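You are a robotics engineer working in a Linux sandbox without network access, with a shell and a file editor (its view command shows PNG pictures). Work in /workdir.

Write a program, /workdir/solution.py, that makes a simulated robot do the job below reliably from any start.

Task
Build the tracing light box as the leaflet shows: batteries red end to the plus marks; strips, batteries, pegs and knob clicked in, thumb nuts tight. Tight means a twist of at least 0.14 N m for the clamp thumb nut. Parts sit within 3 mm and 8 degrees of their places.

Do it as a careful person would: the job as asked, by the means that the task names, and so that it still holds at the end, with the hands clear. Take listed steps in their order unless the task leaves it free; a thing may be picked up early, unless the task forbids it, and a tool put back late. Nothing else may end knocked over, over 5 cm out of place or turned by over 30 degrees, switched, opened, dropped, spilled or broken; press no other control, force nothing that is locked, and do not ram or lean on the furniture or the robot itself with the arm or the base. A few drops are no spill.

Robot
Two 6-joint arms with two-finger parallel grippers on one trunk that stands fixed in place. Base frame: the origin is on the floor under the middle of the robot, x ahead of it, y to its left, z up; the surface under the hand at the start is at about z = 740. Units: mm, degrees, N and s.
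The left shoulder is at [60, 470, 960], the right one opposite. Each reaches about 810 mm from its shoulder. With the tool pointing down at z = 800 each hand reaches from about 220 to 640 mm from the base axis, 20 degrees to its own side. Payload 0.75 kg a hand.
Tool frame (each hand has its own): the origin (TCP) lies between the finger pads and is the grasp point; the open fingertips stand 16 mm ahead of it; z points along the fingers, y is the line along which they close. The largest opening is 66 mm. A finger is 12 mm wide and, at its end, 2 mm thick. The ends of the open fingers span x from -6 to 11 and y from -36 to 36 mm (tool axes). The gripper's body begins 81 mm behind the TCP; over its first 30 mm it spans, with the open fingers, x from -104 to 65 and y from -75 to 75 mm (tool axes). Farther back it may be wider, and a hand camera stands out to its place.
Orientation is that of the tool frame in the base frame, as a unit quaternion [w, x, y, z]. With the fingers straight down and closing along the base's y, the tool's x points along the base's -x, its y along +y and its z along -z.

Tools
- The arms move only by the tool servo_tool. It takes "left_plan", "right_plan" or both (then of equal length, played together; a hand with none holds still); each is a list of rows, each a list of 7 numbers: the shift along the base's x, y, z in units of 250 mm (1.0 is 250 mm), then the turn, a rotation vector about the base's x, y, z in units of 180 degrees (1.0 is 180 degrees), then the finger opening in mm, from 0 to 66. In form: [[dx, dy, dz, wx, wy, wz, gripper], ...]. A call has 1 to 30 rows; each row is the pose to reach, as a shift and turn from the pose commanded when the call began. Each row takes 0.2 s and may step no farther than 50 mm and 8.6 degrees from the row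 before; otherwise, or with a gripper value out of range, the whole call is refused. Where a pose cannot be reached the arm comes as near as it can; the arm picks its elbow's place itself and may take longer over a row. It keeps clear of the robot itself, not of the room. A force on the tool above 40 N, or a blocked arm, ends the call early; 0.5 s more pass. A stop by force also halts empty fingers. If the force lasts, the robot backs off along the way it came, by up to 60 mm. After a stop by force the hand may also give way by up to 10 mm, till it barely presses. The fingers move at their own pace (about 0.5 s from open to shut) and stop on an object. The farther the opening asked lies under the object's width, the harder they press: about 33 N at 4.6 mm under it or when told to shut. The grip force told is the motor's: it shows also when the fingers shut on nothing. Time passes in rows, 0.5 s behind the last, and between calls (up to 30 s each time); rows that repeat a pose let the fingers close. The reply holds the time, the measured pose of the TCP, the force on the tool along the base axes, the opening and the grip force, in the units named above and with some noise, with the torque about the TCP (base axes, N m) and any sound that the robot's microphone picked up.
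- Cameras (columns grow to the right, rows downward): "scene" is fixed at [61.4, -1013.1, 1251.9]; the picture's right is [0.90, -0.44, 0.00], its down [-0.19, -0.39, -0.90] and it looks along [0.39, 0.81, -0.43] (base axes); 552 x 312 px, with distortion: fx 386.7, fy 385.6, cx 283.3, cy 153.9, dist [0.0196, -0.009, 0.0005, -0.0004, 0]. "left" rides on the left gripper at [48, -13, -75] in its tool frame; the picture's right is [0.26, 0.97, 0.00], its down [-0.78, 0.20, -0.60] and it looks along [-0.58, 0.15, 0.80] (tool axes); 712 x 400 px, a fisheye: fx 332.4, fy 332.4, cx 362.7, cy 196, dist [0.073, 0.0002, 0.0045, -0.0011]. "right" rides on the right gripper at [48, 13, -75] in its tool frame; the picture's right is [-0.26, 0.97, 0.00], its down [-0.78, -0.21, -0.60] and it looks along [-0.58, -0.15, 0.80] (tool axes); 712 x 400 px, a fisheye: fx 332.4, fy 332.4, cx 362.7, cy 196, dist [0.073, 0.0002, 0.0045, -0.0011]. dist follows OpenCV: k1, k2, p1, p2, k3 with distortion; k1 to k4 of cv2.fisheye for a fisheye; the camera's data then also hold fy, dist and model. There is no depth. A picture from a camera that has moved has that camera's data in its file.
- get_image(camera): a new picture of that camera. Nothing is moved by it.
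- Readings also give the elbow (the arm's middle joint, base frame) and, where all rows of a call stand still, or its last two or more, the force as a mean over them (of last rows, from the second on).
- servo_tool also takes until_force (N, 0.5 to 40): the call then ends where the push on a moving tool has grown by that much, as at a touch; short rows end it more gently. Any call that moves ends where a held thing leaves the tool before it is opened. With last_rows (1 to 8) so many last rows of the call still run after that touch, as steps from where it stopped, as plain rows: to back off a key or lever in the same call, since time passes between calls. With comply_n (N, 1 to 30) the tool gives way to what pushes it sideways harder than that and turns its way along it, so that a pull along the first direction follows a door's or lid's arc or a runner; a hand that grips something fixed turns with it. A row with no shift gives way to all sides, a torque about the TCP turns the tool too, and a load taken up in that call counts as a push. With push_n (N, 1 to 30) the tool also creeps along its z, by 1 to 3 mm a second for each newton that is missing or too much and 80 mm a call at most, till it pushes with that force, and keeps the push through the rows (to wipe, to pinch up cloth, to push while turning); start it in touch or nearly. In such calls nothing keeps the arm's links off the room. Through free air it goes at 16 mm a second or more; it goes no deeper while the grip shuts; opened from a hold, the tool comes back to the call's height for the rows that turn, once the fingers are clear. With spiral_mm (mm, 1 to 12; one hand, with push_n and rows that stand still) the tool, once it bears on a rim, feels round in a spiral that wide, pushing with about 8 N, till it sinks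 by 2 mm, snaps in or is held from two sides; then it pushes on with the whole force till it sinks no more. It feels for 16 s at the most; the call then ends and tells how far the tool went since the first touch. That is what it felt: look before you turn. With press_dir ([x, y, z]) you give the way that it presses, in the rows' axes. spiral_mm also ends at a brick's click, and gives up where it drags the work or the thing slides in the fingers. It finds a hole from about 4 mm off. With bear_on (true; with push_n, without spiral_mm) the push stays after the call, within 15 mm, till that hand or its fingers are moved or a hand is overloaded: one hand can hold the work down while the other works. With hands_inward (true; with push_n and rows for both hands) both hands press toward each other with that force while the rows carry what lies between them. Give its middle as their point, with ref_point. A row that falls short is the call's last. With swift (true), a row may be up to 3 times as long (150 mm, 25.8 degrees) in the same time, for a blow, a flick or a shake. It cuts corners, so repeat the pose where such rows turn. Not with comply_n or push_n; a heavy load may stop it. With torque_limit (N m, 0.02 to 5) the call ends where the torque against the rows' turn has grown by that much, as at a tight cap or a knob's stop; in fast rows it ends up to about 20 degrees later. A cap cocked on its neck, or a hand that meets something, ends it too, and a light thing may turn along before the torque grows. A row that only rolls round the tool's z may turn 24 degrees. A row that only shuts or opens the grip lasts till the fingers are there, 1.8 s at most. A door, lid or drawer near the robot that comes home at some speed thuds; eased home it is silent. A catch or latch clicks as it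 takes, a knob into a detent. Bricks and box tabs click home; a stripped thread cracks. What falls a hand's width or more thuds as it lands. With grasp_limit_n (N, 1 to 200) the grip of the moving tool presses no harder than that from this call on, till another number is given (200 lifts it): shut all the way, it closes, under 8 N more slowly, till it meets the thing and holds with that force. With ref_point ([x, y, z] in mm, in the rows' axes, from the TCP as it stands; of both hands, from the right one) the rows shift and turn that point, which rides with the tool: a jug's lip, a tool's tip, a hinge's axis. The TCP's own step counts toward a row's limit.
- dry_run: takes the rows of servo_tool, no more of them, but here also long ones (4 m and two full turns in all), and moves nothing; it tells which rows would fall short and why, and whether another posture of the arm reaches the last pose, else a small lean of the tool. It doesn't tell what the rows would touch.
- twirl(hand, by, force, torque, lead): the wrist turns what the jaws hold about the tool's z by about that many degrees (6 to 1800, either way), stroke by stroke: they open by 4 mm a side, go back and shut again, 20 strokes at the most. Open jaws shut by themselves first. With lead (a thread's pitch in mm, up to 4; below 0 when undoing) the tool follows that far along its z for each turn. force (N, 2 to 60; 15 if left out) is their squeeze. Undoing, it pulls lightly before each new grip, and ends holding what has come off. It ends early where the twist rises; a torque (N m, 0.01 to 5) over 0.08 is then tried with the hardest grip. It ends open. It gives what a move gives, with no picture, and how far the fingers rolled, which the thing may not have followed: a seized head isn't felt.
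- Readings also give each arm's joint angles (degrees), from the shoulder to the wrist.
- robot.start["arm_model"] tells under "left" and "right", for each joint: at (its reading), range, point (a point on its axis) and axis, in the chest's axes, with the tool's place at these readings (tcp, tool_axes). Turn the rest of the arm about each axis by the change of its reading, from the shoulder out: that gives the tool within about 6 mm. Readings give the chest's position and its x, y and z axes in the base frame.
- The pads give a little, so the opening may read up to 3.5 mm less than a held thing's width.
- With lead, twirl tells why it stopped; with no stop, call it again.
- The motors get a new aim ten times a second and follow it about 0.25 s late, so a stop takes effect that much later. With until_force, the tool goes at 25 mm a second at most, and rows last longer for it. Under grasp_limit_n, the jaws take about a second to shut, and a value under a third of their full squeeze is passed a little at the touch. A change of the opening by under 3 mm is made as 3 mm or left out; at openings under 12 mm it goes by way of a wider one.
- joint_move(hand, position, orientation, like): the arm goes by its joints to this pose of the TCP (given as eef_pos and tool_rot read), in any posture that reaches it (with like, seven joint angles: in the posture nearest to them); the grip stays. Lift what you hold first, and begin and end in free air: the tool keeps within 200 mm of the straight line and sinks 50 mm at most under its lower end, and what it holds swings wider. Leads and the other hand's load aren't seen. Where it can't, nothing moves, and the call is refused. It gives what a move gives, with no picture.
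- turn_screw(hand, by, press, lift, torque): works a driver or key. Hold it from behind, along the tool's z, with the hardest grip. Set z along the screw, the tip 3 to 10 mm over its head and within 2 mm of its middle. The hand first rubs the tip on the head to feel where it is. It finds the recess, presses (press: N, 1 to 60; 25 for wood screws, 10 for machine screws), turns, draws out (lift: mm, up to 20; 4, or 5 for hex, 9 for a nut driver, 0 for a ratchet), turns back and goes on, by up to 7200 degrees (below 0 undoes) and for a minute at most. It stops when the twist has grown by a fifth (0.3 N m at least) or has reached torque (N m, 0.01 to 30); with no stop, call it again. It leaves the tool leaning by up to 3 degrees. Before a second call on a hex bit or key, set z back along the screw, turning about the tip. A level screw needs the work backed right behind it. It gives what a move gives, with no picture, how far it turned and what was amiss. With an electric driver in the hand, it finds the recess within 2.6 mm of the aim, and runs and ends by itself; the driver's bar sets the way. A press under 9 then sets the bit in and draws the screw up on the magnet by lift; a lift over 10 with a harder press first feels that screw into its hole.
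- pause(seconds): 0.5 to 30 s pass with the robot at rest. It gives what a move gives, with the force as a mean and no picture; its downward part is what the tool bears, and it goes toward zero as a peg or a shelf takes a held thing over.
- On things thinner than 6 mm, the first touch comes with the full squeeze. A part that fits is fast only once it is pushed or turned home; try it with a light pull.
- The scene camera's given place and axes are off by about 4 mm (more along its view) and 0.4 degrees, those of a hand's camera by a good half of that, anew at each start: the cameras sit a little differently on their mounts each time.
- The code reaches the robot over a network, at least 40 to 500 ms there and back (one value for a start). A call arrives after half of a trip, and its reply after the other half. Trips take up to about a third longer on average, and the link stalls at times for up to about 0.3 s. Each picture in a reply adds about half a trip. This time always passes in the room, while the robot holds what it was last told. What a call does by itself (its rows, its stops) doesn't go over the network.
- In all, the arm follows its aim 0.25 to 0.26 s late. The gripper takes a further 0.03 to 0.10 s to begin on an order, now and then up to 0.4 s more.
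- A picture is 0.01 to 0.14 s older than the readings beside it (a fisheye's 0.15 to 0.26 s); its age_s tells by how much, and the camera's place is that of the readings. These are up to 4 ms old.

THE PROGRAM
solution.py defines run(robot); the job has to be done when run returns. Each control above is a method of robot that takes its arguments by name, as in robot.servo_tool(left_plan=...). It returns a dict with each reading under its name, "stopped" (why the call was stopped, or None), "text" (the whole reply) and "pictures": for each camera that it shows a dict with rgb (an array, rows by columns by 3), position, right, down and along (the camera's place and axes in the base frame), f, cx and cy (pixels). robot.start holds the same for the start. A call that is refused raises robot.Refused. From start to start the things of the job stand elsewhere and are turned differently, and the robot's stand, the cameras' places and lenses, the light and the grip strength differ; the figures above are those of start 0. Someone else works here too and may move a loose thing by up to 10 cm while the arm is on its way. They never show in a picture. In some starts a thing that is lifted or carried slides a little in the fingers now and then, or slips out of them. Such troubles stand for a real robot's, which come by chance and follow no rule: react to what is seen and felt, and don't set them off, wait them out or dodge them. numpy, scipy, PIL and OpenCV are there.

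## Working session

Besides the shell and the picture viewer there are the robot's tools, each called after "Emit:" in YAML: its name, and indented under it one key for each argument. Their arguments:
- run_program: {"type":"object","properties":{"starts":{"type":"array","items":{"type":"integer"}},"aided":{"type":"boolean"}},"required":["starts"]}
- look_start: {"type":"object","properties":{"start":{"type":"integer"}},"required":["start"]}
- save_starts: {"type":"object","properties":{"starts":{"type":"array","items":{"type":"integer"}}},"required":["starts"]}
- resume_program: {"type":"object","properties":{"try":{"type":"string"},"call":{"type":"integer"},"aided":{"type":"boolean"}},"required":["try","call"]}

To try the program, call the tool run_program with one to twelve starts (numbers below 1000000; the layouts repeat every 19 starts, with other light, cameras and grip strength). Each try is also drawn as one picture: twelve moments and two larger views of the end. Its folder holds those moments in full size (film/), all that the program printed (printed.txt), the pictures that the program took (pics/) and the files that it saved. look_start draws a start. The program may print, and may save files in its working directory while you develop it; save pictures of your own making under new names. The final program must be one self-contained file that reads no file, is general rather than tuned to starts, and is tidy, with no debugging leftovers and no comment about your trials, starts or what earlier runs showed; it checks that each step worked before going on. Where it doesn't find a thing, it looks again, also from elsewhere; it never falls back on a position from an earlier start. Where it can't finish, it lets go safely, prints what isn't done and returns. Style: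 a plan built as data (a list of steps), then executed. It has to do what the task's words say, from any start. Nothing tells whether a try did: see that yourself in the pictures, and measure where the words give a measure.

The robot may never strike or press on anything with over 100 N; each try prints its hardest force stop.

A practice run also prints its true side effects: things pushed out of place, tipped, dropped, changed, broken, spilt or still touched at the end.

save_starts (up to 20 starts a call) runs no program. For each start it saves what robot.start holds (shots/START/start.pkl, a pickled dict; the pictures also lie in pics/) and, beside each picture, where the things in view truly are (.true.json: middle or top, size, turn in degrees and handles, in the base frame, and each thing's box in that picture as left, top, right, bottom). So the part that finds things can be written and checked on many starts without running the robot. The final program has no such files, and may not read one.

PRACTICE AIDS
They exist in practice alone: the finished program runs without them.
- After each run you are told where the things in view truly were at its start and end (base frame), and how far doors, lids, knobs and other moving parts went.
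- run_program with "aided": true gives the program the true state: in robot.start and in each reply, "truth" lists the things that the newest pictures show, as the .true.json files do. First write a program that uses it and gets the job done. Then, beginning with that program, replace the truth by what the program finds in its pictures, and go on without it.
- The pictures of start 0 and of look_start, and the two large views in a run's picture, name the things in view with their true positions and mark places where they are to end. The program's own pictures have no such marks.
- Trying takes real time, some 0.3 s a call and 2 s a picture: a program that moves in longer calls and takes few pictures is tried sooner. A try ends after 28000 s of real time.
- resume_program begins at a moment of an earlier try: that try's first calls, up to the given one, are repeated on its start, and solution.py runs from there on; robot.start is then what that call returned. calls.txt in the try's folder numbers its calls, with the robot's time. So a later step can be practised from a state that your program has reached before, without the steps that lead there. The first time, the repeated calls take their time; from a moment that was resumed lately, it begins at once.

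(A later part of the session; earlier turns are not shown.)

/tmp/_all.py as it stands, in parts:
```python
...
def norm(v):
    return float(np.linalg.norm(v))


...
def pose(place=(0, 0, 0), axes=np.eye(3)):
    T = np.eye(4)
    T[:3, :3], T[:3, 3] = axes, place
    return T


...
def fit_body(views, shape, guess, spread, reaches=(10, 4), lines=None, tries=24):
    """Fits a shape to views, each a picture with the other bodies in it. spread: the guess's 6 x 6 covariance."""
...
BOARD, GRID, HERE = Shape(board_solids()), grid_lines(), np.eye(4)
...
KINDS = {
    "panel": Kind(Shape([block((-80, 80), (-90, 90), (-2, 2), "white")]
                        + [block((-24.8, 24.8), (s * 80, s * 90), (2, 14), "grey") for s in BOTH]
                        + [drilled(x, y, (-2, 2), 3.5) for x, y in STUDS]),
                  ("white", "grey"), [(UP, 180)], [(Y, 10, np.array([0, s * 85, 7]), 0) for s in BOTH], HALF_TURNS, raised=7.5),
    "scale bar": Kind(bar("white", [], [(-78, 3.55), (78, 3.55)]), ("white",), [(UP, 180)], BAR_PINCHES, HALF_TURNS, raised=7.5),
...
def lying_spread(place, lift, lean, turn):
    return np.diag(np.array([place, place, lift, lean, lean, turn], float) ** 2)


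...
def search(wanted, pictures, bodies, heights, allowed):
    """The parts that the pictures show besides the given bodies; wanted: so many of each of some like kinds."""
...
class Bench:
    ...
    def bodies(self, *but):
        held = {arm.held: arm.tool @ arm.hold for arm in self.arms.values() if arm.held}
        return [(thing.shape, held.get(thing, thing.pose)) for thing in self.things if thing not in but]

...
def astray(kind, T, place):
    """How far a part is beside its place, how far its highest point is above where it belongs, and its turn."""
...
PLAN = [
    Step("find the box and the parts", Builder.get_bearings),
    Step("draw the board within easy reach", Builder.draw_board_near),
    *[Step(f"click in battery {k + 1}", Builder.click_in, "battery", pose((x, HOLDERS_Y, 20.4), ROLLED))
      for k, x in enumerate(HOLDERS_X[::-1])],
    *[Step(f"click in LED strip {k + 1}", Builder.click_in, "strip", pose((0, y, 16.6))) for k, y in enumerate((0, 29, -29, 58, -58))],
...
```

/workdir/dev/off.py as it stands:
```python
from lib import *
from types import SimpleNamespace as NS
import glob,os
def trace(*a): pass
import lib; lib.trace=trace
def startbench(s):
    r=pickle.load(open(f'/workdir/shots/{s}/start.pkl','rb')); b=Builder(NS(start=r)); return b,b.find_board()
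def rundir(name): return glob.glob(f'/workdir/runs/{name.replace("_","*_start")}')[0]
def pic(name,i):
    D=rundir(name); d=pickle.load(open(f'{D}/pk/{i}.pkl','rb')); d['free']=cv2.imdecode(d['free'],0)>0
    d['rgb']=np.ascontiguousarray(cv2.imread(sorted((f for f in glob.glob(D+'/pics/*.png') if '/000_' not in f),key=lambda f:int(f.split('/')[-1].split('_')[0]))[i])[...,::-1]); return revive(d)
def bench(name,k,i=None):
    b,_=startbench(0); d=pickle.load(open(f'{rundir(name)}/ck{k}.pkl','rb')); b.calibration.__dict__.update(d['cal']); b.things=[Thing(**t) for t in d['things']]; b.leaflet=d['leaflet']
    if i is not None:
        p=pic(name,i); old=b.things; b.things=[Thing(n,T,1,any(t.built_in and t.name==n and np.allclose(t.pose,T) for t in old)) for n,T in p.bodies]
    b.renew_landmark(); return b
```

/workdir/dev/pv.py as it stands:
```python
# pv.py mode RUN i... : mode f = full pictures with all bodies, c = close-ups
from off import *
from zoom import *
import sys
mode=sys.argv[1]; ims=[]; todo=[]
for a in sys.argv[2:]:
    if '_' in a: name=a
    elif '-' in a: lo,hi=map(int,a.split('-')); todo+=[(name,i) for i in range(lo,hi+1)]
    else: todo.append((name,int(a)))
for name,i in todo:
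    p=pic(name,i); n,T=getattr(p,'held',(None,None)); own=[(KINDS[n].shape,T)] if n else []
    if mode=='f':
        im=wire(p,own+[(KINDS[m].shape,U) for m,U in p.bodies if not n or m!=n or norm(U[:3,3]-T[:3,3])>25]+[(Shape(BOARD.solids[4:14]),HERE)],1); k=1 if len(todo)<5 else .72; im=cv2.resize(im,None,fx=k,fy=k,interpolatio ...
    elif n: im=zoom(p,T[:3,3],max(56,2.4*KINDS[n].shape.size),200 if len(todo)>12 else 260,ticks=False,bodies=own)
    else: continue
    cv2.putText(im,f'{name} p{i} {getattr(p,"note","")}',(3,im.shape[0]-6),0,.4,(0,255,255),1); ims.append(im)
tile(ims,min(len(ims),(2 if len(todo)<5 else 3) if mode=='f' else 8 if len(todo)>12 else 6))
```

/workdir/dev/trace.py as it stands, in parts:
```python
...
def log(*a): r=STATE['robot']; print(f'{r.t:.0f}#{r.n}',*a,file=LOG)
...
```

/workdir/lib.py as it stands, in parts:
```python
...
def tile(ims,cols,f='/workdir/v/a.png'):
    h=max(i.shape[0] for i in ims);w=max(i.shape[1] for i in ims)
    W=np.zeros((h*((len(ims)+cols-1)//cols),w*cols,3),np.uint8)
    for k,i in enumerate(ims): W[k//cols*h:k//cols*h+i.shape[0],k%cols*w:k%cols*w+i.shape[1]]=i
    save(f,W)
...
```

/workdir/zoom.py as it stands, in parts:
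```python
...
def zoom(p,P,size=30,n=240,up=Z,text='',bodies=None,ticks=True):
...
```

View /workdir/v/a.png

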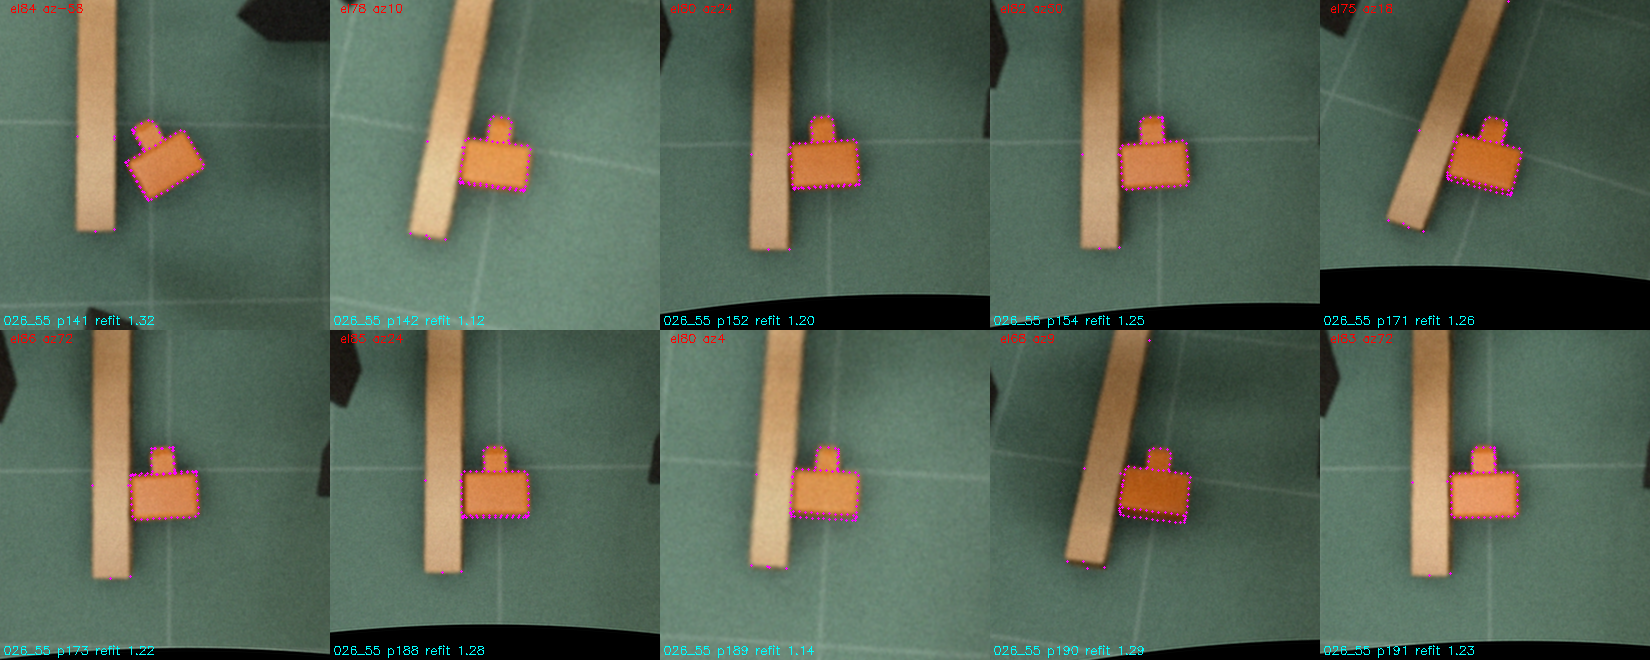

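```bash
cd /workdir; ./lg 026_56 12 | grep -v -E "NOREG" | cut -c1-140 | awk 'NR<=42 || !/feel|held|astray/' | head -80
```

```text
983#401 ===== 12 put the scale bar on the near studs
983#401 move scale bar [-179.2 225.6 11.3] t9 w1.38 left c2.9 tilt9/0 w20 j33/33 tip[0. 48. -1.]
989#403 refit scale bar [-177.4 223.9 7.7] t10 w1.45 p87 m0.59
994#405 miss [-0.8 -0.3 -0.3]
1002#409 held 0.51 [-0.7 0.6 -0.4 -0.7 -0.2 1.4] p88 m0.55 o 20.0
1007#411 feel 0 [-0.4 0.3 9.5] F-0 20.0
1009#412 feel 0 [0.1 1.1 7.5] F1 19.4
1015#413 feel 2 [0.9 1.7 7.2] F1 19.1
1021#414 feel 2 [0.8 -1.4 6.5] F3 19.1
1027#415 feel 2 [-1.6 -0.7 6.6] F-1 19.1
1027#416 held 0.53 [-0.2 -0.1 -1.4 -0.2 -1.4 -1.1] p89 m0.46 o 19.1
1027#416 astray [2.1 9.8 1.8]
1030#418 held 0.56 [0.2 0.1 -0.1 -0.3 1.4 -0.2] p90 m0.50 o 19.1
1034#420 feel 0 [1.1 1.3 10.3] F-1 19.1
1036#421 feel 0 [1.1 0.3 7.4] F1 19.1
1038#422 feel 0 [1.1 -0.3 2.8] F-1 19.1
1040#423 feel 0 [1. -0.2 -2.2] F0 19.1
1040#424 held 0.56 [1.8 0. -4.7 0.1 -0.6 0.3] SLID p91 m0.45 o 19.1
1049#430 inspect [3.1 9.2 2.9] w1.32 f0.69 p92 m0.46
1049#430 TROUBLE the scale bar does not sit in its place
1061#433 refit scale bar [-71. 2.1 38.9] t13 w1.34 p93 m0.63
1061#433 move scale bar [-71. 2.1 38.9] t13 w1.34 right c2.6 tilt13/5 w20 j33/33 tip[0. 47.9 -1. ]
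1064#435 refit scale bar [-69.6 0.1 39. ] t9 w1.48 p94 m0.53
1069#437 miss [-0.2 0.4 0.6]
1073#439 > stopped in row 7 (right hand): the held thing left the tool; the commanded pose is now the measured one
1074#440 TROUBLE the scale bar slipped out of the fingers
1085#447 refit scale bar [-70.9 -0.7 38.5] t8 w1.29 p95 m0.63
1085#447 move scale bar [-70.9 -0.7 38.5] t8 w1.29 right c2.2 tilt8/0 w20 j33/33 tip[0. -64. -2.5]
1089#449 refit scale bar [-72.7 -0.6 37. ] t8 w1.19 p96 m0.55
1096#452 miss [0.9 1.5 0.9]
1101#456 held 0.52 [-1.4 0.6 -0.3 0.2 -3. -0.6] p97 m0.53 o 20.0
1106#458 feel 0 [0.5 0. 11.9] F1 20.0
1108#459 feel 0 [-0.4 -0.5 7.1] F-1 20.0
1110#460 feel 0 [-0.5 0.1 3.3] F0 20.0
1112#461 feel 0 [-0.3 0.2 3. ] F5 20.0
1118#462 feel 2 [-0.5 -0.5 2.9] F2 19.7
1124#463 feel 2 [-0.6 -0.4 2.4] F1 19.7
1124#464 held 0.57 [-0.4 -0.4 0.2 0.2 1.4 0.3] p98 m0.59 o 19.7
1124#464 astray [1.4 4.5 1.5]
1128#466 held 0.13 [-1. -0. 0.3 -0. -1.2 -0. ] p99 m0.55 o 7.2
1134#469 feel 0 [-2. 0.7 18.4] F7 7.2
1140#470 feel 2 [-2.1 0.8 18.2] F1 7.2
1231#498 TROUBLE the scale bar does not go into its place
1252#509 refit scale bar [79.4 -361.5 13.3] t4 w0.68 p108 m0.71
1252#509 relocate scale bar [59.9 -370. 14.3] t4 w0.68 p108 m0.71 True
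1252#509 refit scale bar [59.9 -370. 14.3] t4 w0.68 p108 m0.71
1258#511 refit scale bar [59.9 -370. 14.3] t4 w0.56 p109 m0.64
1258#511 relocate scale bar [59.9 -370. 14.3] t4 w0.56 p109 m0.64 False
1268#514 refit scale bar [59.9 -370. 14.3] t4 w0.44 p110 m0.76
1268#514 relocate scale bar [59.9 -370. 14.3] t4 w0.44 p110 m0.76 False
1282#517 refit scale bar [59.9 -370. 14.3] t4 w0.43 p111 m0.61
1282#517 relocate scale bar [59.9 -370. 14.3] t4 w0.43 p111 m0.61 False
1282#517 TROUBLE the scale bar is not where it was
1344#546 stock missing [] weak []
1344#546 move scale bar [-69.6 -1.6 48.8] t9 w0.99 right c2.2 tilt9/0 w20 j33/33 tip[0. -48. -2.5]
1351#548 refit scale bar [-67.1 -2.7 49.3] t6 w1.14 p125 m0.56
1358#551 miss [-0.5 -0.4 0.2]
1361#553 TROUBLE the fingers missed the scale bar
1371#560 refit scale bar [-72.6 -1.3 48.3] t11 w1.27 p126 m0.65
1371#560 move scale bar [-72.6 -1.3 48.3] t11 w1.27 right c2.3 tilt11/0 w20 j33/33 tip[0. 64. -2.5]
1375#562 refit scale bar [-72. -1.4 47. ] t13 w1.17 p127 m0.54
1382#565 miss [1.4 1. -1.1]
1385#567 TROUBLE the fingers missed the scale bar
1396#574 refit scale bar [-73.1 -1.5 46.6] t13 w1.06 p128 m0.67
1396#574 move scale bar [-73.1 -1.5 46.6] t13 w1.06 right c2.3 tilt9/5 w20 j33/33 tip[0. 48.1 -1. ]
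1400#576 refit scale bar [-71.8 -1.4 47.3] t9 w1.26 p129 m0.60
1407#579 miss [-1.1 -1.1 -1.2]
1410#581 TROUBLE the fingers missed the scale bar
```

```bash
cd /workdir; ./py dev/pv.py f 026_56 87 88 91 92 93 94 96 98 99 125 127 129
```

```text
(no output)
```

View /workdir/v/a.png

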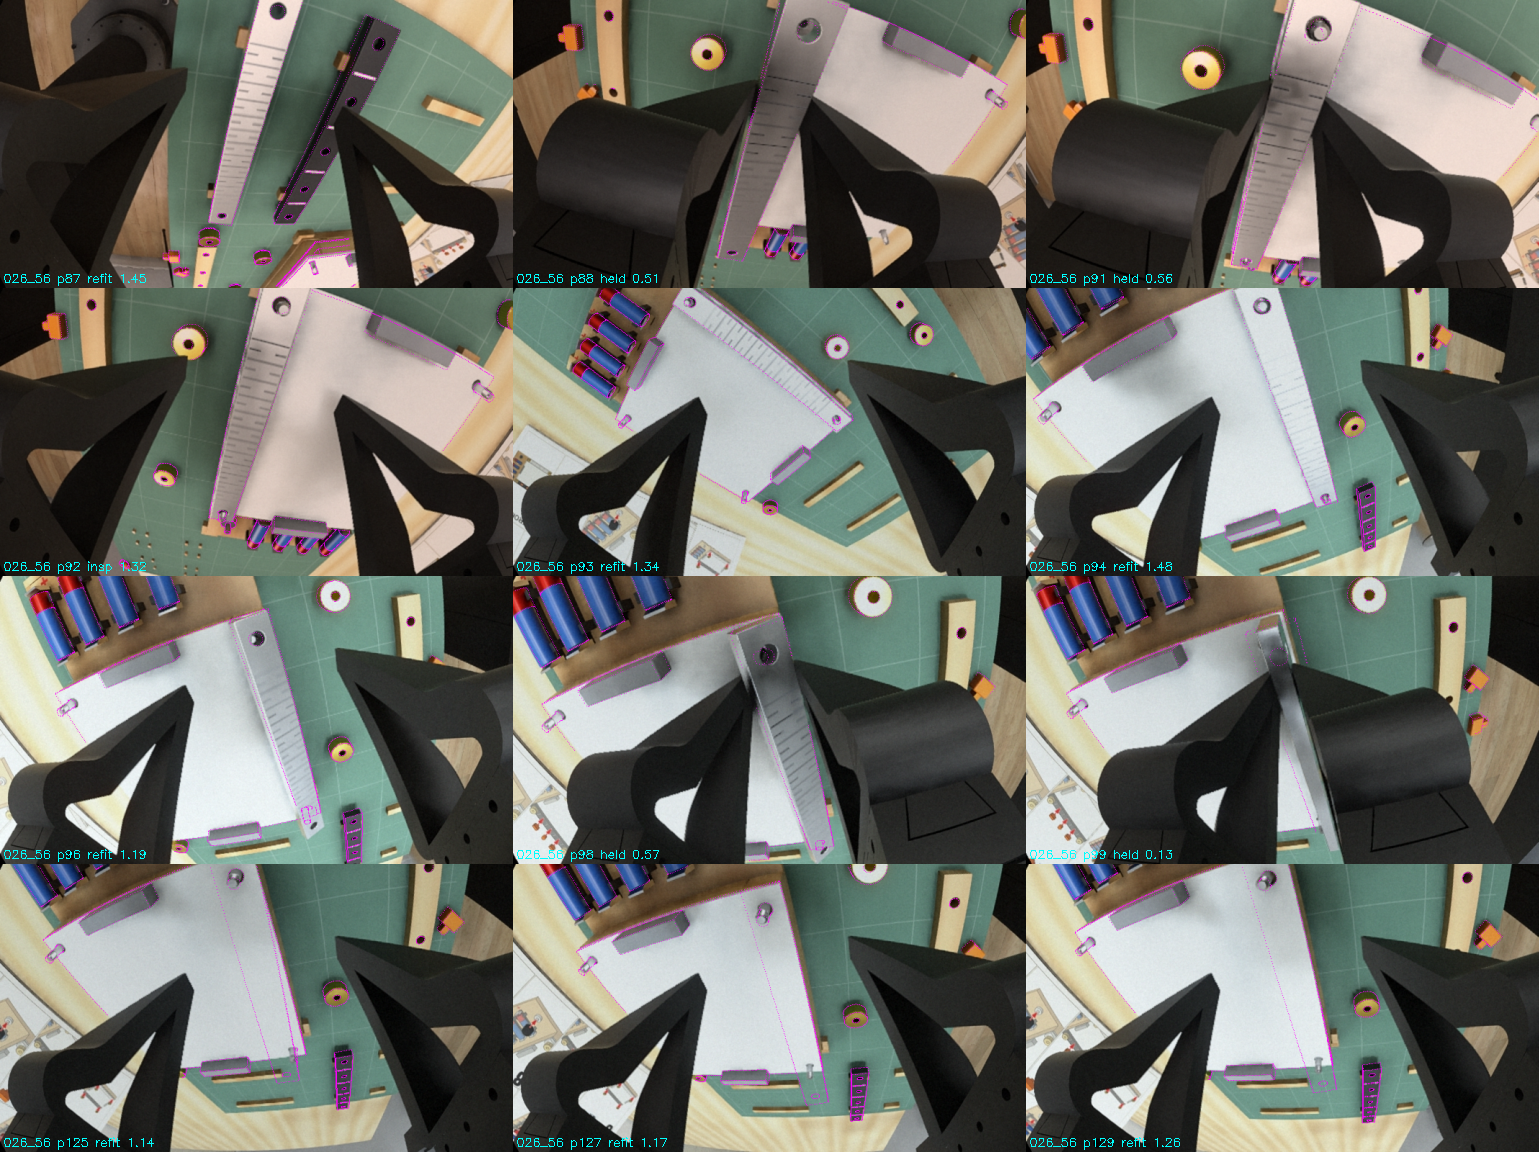

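```bash
cd /workdir; cat > /tmp/t12.py <<'EOF'
from off import *
from zoom import *
ims=[]
for i in (89,91,92,93,94):
    p=pic('026_56',i)
    for y in (78,-78):
        ims.append(zoom(p,np.array([-70,y,40.]),60,300,ticks=False,bodies=[(KINDS['scale bar'].shape,pose((-70,0,37.5)))]))
tile(ims[0::2]+ims[1::2],5)
EOF
./py /tmp/t12.py; for r in runs/02[2-6]*; do awk '/=====/{s=$3} (s==12||s==13)&&/inspect|astray/' $r/log.txt | sed "s/^[^ ]* //; s/  */ /g; s/\[ /[/g; s/ p[0-9].*//" | tr '\n' '|'; echo ${r#runs/}; done
```

```text
022_start19
inspect [1. -0.3 0.7] w1.46 f0.82|inspect [1.2 -0.5 0.3] w1.38 f0.81|022_start23
022_start26
inspect [1.4 0.3 0.4] w1.38 f0.69|astray [1.4 7. 1.1]|inspect [1.2 -0.3 0.4] w1.34 f0.87|022_start29
inspect [2.3 5.8 2.9] w1.46 f0.86|inspect [1. 0.2 0.2] w1.36 f0.71|inspect [1. -0.6 0.7] w1.32 f0.79|023_start20
inspect [1.6 1.4 0.6] w1.39 f0.74|inspect [1. -0.2 0.3] w1.40 f0.83|023_start21
023_start22
inspect [2. 1.9 0.7] w1.36 f0.73|inspect [0.5 -0.9 0.2] w1.39 f0.82|023_start24
astray [3.1 13.7 1.2]|inspect [0.3 0. 0.2] w1.48 f0.84|inspect [1. 0.4 0.1] w1.36 f0.72|023_start25
023_start27
inspect [0.7 -0.4 0.3] w1.30 f0.67|inspect [0.6 -1. 0.2] w1.39 f0.84|023_start38
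023_start45
024_start45
astray [0.5 4.9 2.4]|inspect [0.7 0.2 0.1] w1.43 f0.77|inspect [1.7 0.2 0.4] w1.36 f0.74|025_start41
inspect [0.8 1. 0.5] w1.45 f0.80|inspect [1.3 0.1 0.4] w1.43 f0.82|025_start44
inspect [0.7 0.9 0.5] w1.44 f0.80|inspect [0.3 -0.2 0.3] w1.36 f0.74|025_start46
inspect [0.9 0. 0.3] w1.46 f0.88|inspect [2.2 -0.5 0.2] w1.40 f0.78|025_start47
inspect [1.4 -0. 0.3] w1.51 f0.88|inspect [0.8 0. 0.9] w1.44 f0.83|025_start49
inspect [0.9 0.1 0.1] w1.01 f0.73|inspect [0.6 0.3 0.8] w1.39 f0.79|026_start50
inspect [0.8 1.1 0.6] w1.39 f0.81|inspect [0.7 0.1 0.8] w1.41 f0.82|026_start51
026_start53
inspect [0.3 -0.1 0.2] w1.47 f0.81|inspect [0.7 -0.7 0.1] w1.36 f0.77|026_start54
inspect [0.9 -0.1 0.4] w1.25 f0.78|inspect [1.5 -0.6 0.1] w1.25 f0.65|026_start55
astray [2.1 9.8 1.8]|inspect [3.1 9.2 2.9] w1.32 f0.69|astray [1.4 4.5 1.5]|astray [2.8 18.1 0.7]|astray [2.1 17.9 0.9]|astray [1.9 17.5 1.1]|astray [1.8 17.3 0.9]|026_start56
```

View /workdir/v/a.png

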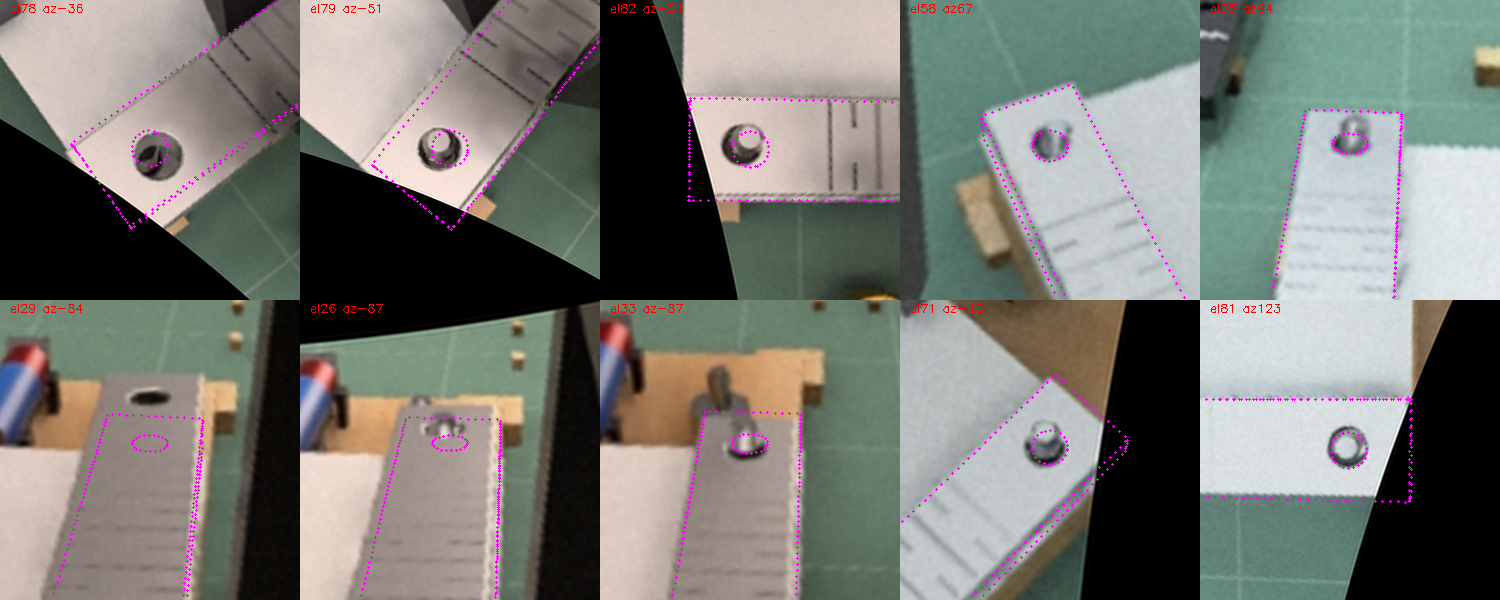

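```bash
cd /workdir; cat > /tmp/t13.py <<'EOF'
from off import *
import re
np.set_printoptions(precision=1,suppress=True,linewidth=200)
def test(run,step,ids):
    ps=[pic(run,i) for i in ids]; b=bench(run,step,ids[-1]); n,T=ps[-1].held; place=PLAN[step].place
    t=min((t for t in b.things if t.name==n),key=lambda t:norm((t.pose-T)[:3,3]))
    views=[(p,[(BOARD,HERE)]+b.bodies(t)) for p in ps]
    A=fit_body(views,t.shape,place,lying_spread(0.8,0.5,0.3,0.5),(6,3),None,12)
    B=fit_body(views,t.shape,T,lying_spread(1.2,2,4,4),(14,6,3),None,40)
    print(run,step,ids,'A %.2f n%d'%(A.match,A.count),np.array(astray(t.kind,A.pose,place)),'B %.2f n%d'%(B.match,B.count),np.array(astray(t.kind,B.pose,place)))
for D in sorted(glob.glob('/workdir/runs/02[356]*')):
    run=D.split('/')[-1].replace('start',''); step=None
    for l in open(D+'/log.txt'):
        if '=====' in l: step=int(l.split()[2])
        m=re.search(r'inspect .* p(\d+) m',l)
        if m and step==12: test(run,step,[int(m[1])])
for ids in ([93],[94],[92,93],[95],[96],[125],[127]): test('026_56',12,ids)
EOF
./py /tmp/t13.py | sed 's/  */ /g'
```

```text
023_20 12 [141] A 0.72 n27 [ 0.8 -0. 0.1] B 0.85 n124 [3. 9.4 3.3]
023_20 12 [146] A 0.70 n115 [1. 0.1 0.1] B 0.73 n118 [0.8 1.6 4.7]
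023_21 12 [229] A 0.75 n134 [1.3 0.3 0.2] B 0.74 n142 [2.1 3.5 1.5]
023_24 12 [75] A 0.73 n138 [1.5 0.2 0.2] B 0.73 n145 [2.5 4. 1.7]
023_25 12 [204] A 0.84 n108 [0.4 0. 0.1] B 0.84 n108 [0.7 1.3 2.2]
023_38 12 [76] A 0.66 n118 [ 0.9 -0.2 0.2] B 0.64 n107 [0.9 0.1 0.7]
025_41 12 [95] A 0.77 n106 [0.5 0. 0.1] B 0.71 n25 [1.2 0.7 0.4]
025_44 12 [105] A 0.77 n30 [0.2 0.3 0.5] B 0.80 n39 [1.5 1.9 0.8]
025_46 12 [87] A 0.79 n127 [0.7 0.1 0.2] B 0.80 n123 [0.6 3.3 1.4]
025_47 12 [96] A 0.88 n111 [ 0.8 -0. 0.1] B 0.89 n111 [1.3 0.5 0.9]
025_49 12 [98] A 0.88 n109 [ 1.2 -0.1 0.1] B 0.88 n111 [2.3 0.9 0.5]
026_50 12 [88] A 0.75 n110 [ 0.7 -0.1 0. ] B 0.84 n107 [1.3 0.6 0.6]
026_51 12 [77] A 0.87 n30 [0.5 0.2 0.3] B 0.82 n105 [1.1 2.8 1.8]
026_54 12 [93] A 0.81 n110 [ 0.3 -0. 0.1] B 0.82 n108 [0.2 1.9 1.5]
026_55 12 [69] A 0.78 n107 [1. 0. 0.2] B 0.80 n108 [1.4 0.5 1.9]
026_56 12 [92] A 0.52 n33 [ 0.8 -0.1 0.2] B 0.72 n126 [ 3.2 10.7 3.6]
026_56 12 [93] A 0.65 n154 [ 1.2 -0.3 0.2] B 0.72 n190 [ 2.2 6.9 13.3]
026_56 12 [94] A 0.87 n75 [0.7 0. 0.2] B 0.88 n53 [0.8 3.6 4.2]
026_56 12 [92, 93] A 0.57 n182 [ 1. -0.5 0.3] B 0.58 n358 [ 1.7 1.8 12.3]
026_56 12 [95] A 0.52 n144 [1.3 0.3 0.1] B 0.62 n126 [ 1.1 14.3 10.5]
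026_56 12 [96] A 0.37 n60 [1.2 0.2 0.1] B 0.54 n63 [2.8 9.8 8.2]
026_56 12 [125] A 0.55 n132 [1.3 0.7 0.4] B 0.38 n62 [ 4.1 20.5 6.7]
026_56 12 [127] A 0.38 n149 [ 0.3 -0. 0.2] B 0.50 n108 [ 2.7 29.1 13.4]
```

```bash
cd /workdir; ./lg 026_56 9 10 | cut -c1-140 | grep -v "feel 2" | head -64; ./lg 026_55 18 | sed -n 12,22p | cut -c1-100
```

```text
544#232 ===== 9 click in LED strip 4
544#232 move strip [-55.2 -378.9 6.5] t5 w1.23 right c4.6 tilt11/10 w12 j25/25 tip[0.4 0. -2.5] LAY[-128. -25.] t0 lean0 on3
551#234 refit strip [-55.7 -378.8 7.2] t1 w1.54 p52 m0.79
556#236 miss [-0.3 -0.5 0.1]
565#240 held 0.60 [0.1 0.1 -0.4 0.2 0.3 0.3] p53 m0.67 o 11.0
575#246 refit strip [-128.1 -25.4 6.9] t5 w1.54 p54 m0.72
575#246 move strip [-128.1 -25.4 6.9] t5 w1.54 left c2.9 tilt16/15 w12 j25/25 tip[0.3 0. -1. ]
590#250 refit strip [-128.9 -25.5 7.2] t1 w1.27 p55 m0.50
597#253 miss [0.2 0.5 -1.9]
605#257 held 0.42 [-0.8 -0. 1.3 0.1 -2.2 -0.1] p56 m0.65 o 11.0
610#259 feel 0 [-0.3 0.7 6.8] F2 11.0
612#260 feel 0 [1.5 -0.8 1.8] F-1 11.0
612#261 held 0.50 [1.5 0.4 -3.1 -4.9 2.9 1.3] SLID p57 m0.66 o 11.0
612#261 astray [0.5 7.2 5.8]
615#263 held 0.46 [0.3 -0. -0.6 -0.5 0.5 0.1] p58 m0.65 o 11.0
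620#265 feel 0 [2.2 0.6 10.1] F4 11.0
644#270 held 0.53 [0.2 -0.1 -1. -0.1 -2.1 0.1] p59 m0.64 o 11.0
644#270 astray [0.7 6.9 1.7]
647#272 held 0.46 [-0.1 0. 0.3 -0.1 -0.2 0.1] p60 m0.64 o 11.0
651#274 feel 0 [1. 0. 9.9] F4 11.0
681#280 held 0.53 [0.5 0. -0.8 -0.1 0.5 0. ] p61 m0.64 o 11.0
681#280 astray [0.8 4.7 1.5]
684#282 held 0.45 [-0.2 0. 0.3 -0.1 -0.3 -0. ] p62 m0.62 o 11.0
688#284 feel 0 [1.1 -0.1 10.2] F4 11.0
718#290 held 0.56 [0.6 -0. -1. -0.2 1. 0.3] p63 m0.64 o 11.0
718#290 astray [0.9 5. 2. ]
721#292 held 0.44 [0.2 0. 0.7 -0.1 0.1 -0.3] p64 m0.62 o 11.0
725#294 feel 0 [1.6 1.1 9.2] F2 11.0
756#300 held 0.49 [0.5 -0. -0.3 -0.1 0.9 0.1] p65 m0.63 o 11.0
756#300 astray [1. 5.2 2. ]
758#301 TROUBLE the strip does not go into its place
760#303 held 0.49 [-1.5 0.2 3.1 0.1 -2.5 0.2] p66 m0.61 o 11.0
778#312 refit strip [-22.9 121.6 7. ] t1 w1.39 p67 m0.59
778#312 move strip [-22.9 121.6 7. ] t1 w1.39 left c2.3 tilt14/15 w12 j25/25 tip[-0.6 0. -2.4]
781#314 refit strip [-23.1 122. 7.2] t5 w1.16 p68 m0.54
786#316 miss [-0.3 -0.8 -0.5]
793#320 held 0.42 [0.6 -0.1 -1.6 -0.4 1. 0.5] p69 m0.62 o 11.0
797#322 feel 0 [2.2 -0. 8.8] F0 11.0
822#327 held 0.52 [-0. 0.4 -0. -4.6 0.2 1.3] SLID p70 m0.64 o 11.0
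826#328 push 8 [-0.5 0.9 3. ] F9 11.0
829#329 > heard: snap
829#329 push 13 [-0.7 0.7 1.8] F14 11.0
837#335 inspect [0.9 3.2 2.7] w1.17 f0.48 p71 m0.64
837#335 ===== 10 click in LED strip 5
837#335 move strip [66.5 -439.2 -3.7] t180 w1.19 None
837#335 TROUBLE the strip cannot be taken
848#338 refit strip [66.2 -438.4 -2.1] t178 w1.36 p72 m0.83
848#338 move strip [66.2 -438.4 -2.1] t178 w1.36 right c41.4 tilt3/50 w12 j25/19 tip[-0.1 0. 1. ] LAY[-160. -153.] t90 lean40 on35
852#340 refit strip [40.7 -431.9 0.8] t174 w1.31 p73 m0.86
852#340 move strip [40.7 -431.9 0.8] t174 w1.31 right c41.4 tilt6/51 w12 j25/19 tip[-0.2 0. 1. ] LAY[-160. -153.] t90 lean40 on35
856#342 refit strip [65.3 -438.7 -3.6] t85 w1.33 p74 m0.84
856#342 move strip [65.3 -438.7 -3.6] t85 w1.33 right c8.3 tilt5/52 w13 j26/20 tip[0. 1. 0.] LAY[0. -361.] t0 lean38 on1
859#344 refit strip [64.6 -438. -2.9] t90 w1.42 p75 m0.84
864#346 miss [-1. -0.2 0.7]
872#350 held 0.50 [0.3 -0.6 0.5 -0. -0.6 -0.2] p76 m0.91 o 11.9
885#357 refit strip [1.1 -355. 5.9] t5 w1.57 p77 m0.83
885#357 move strip [1.1 -355. 5.9] t5 w1.57 right c2.0 tilt5/0 w12 j25/25 tip[0. 0. -2.5]
890#359 refit strip [0.4 -353.4 7.6] t1 w1.56 p78 m0.83
894#361 miss [0.4 0.4 0.2]
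902#365 held 0.47 [0.3 0.1 -0.7 0.1 0.4 0.3] p79 m0.65 o 11.0
907#367 feel 0 [1.4 -0.3 8.6] F2 11.0
919#370 held 0.58 [-0.2 -0.4 0.4 3.6 -1.3 0.1] SLID p80 m0.60 o 11.0
923#371 push 8 [-1. -0.5 2.2] F6 11.0
927#372 > heard: snap
1669#675 held 0.56 [0.6 0.1 0. -0. -0.7 -0. ] p131 m0.49 o 10.2
1673#677 feel 0 [-1. -0.4 5. ] F2 10.2
1674#678 feel 0 [-0.6 -2.2 4.4] F3 10.2
1680#679 feel 3 [-1.5 -1.1 4. ] F-0 10.2
1686#680 feel 4 [-1.3 -1.1 3.6] F2 10.2
1686#681 held 0.60 [-0.4 -0. 0.6 -0. -5.6 -0. ] p132 m0.48 o 10.2
1688#682 > stopped in row 7 (left hand): the force on the tool passed its limit at 40 N (the reading
1697#689 inspect [4. 3.5 2.3] w1.24 f0.59 p133 m0.46
1697#689 TROUBLE the round peg does not sit in its place
1704#691 refit round peg [75.7 2.5 50.7] t2 w1.33 p134 m0.54
1704#691 move round peg [75.7 2.5 50.7] t2 w1.33 left c1.4 tilt13/15 w12 j25/25 tip[0. -0.6 -2.4]
```

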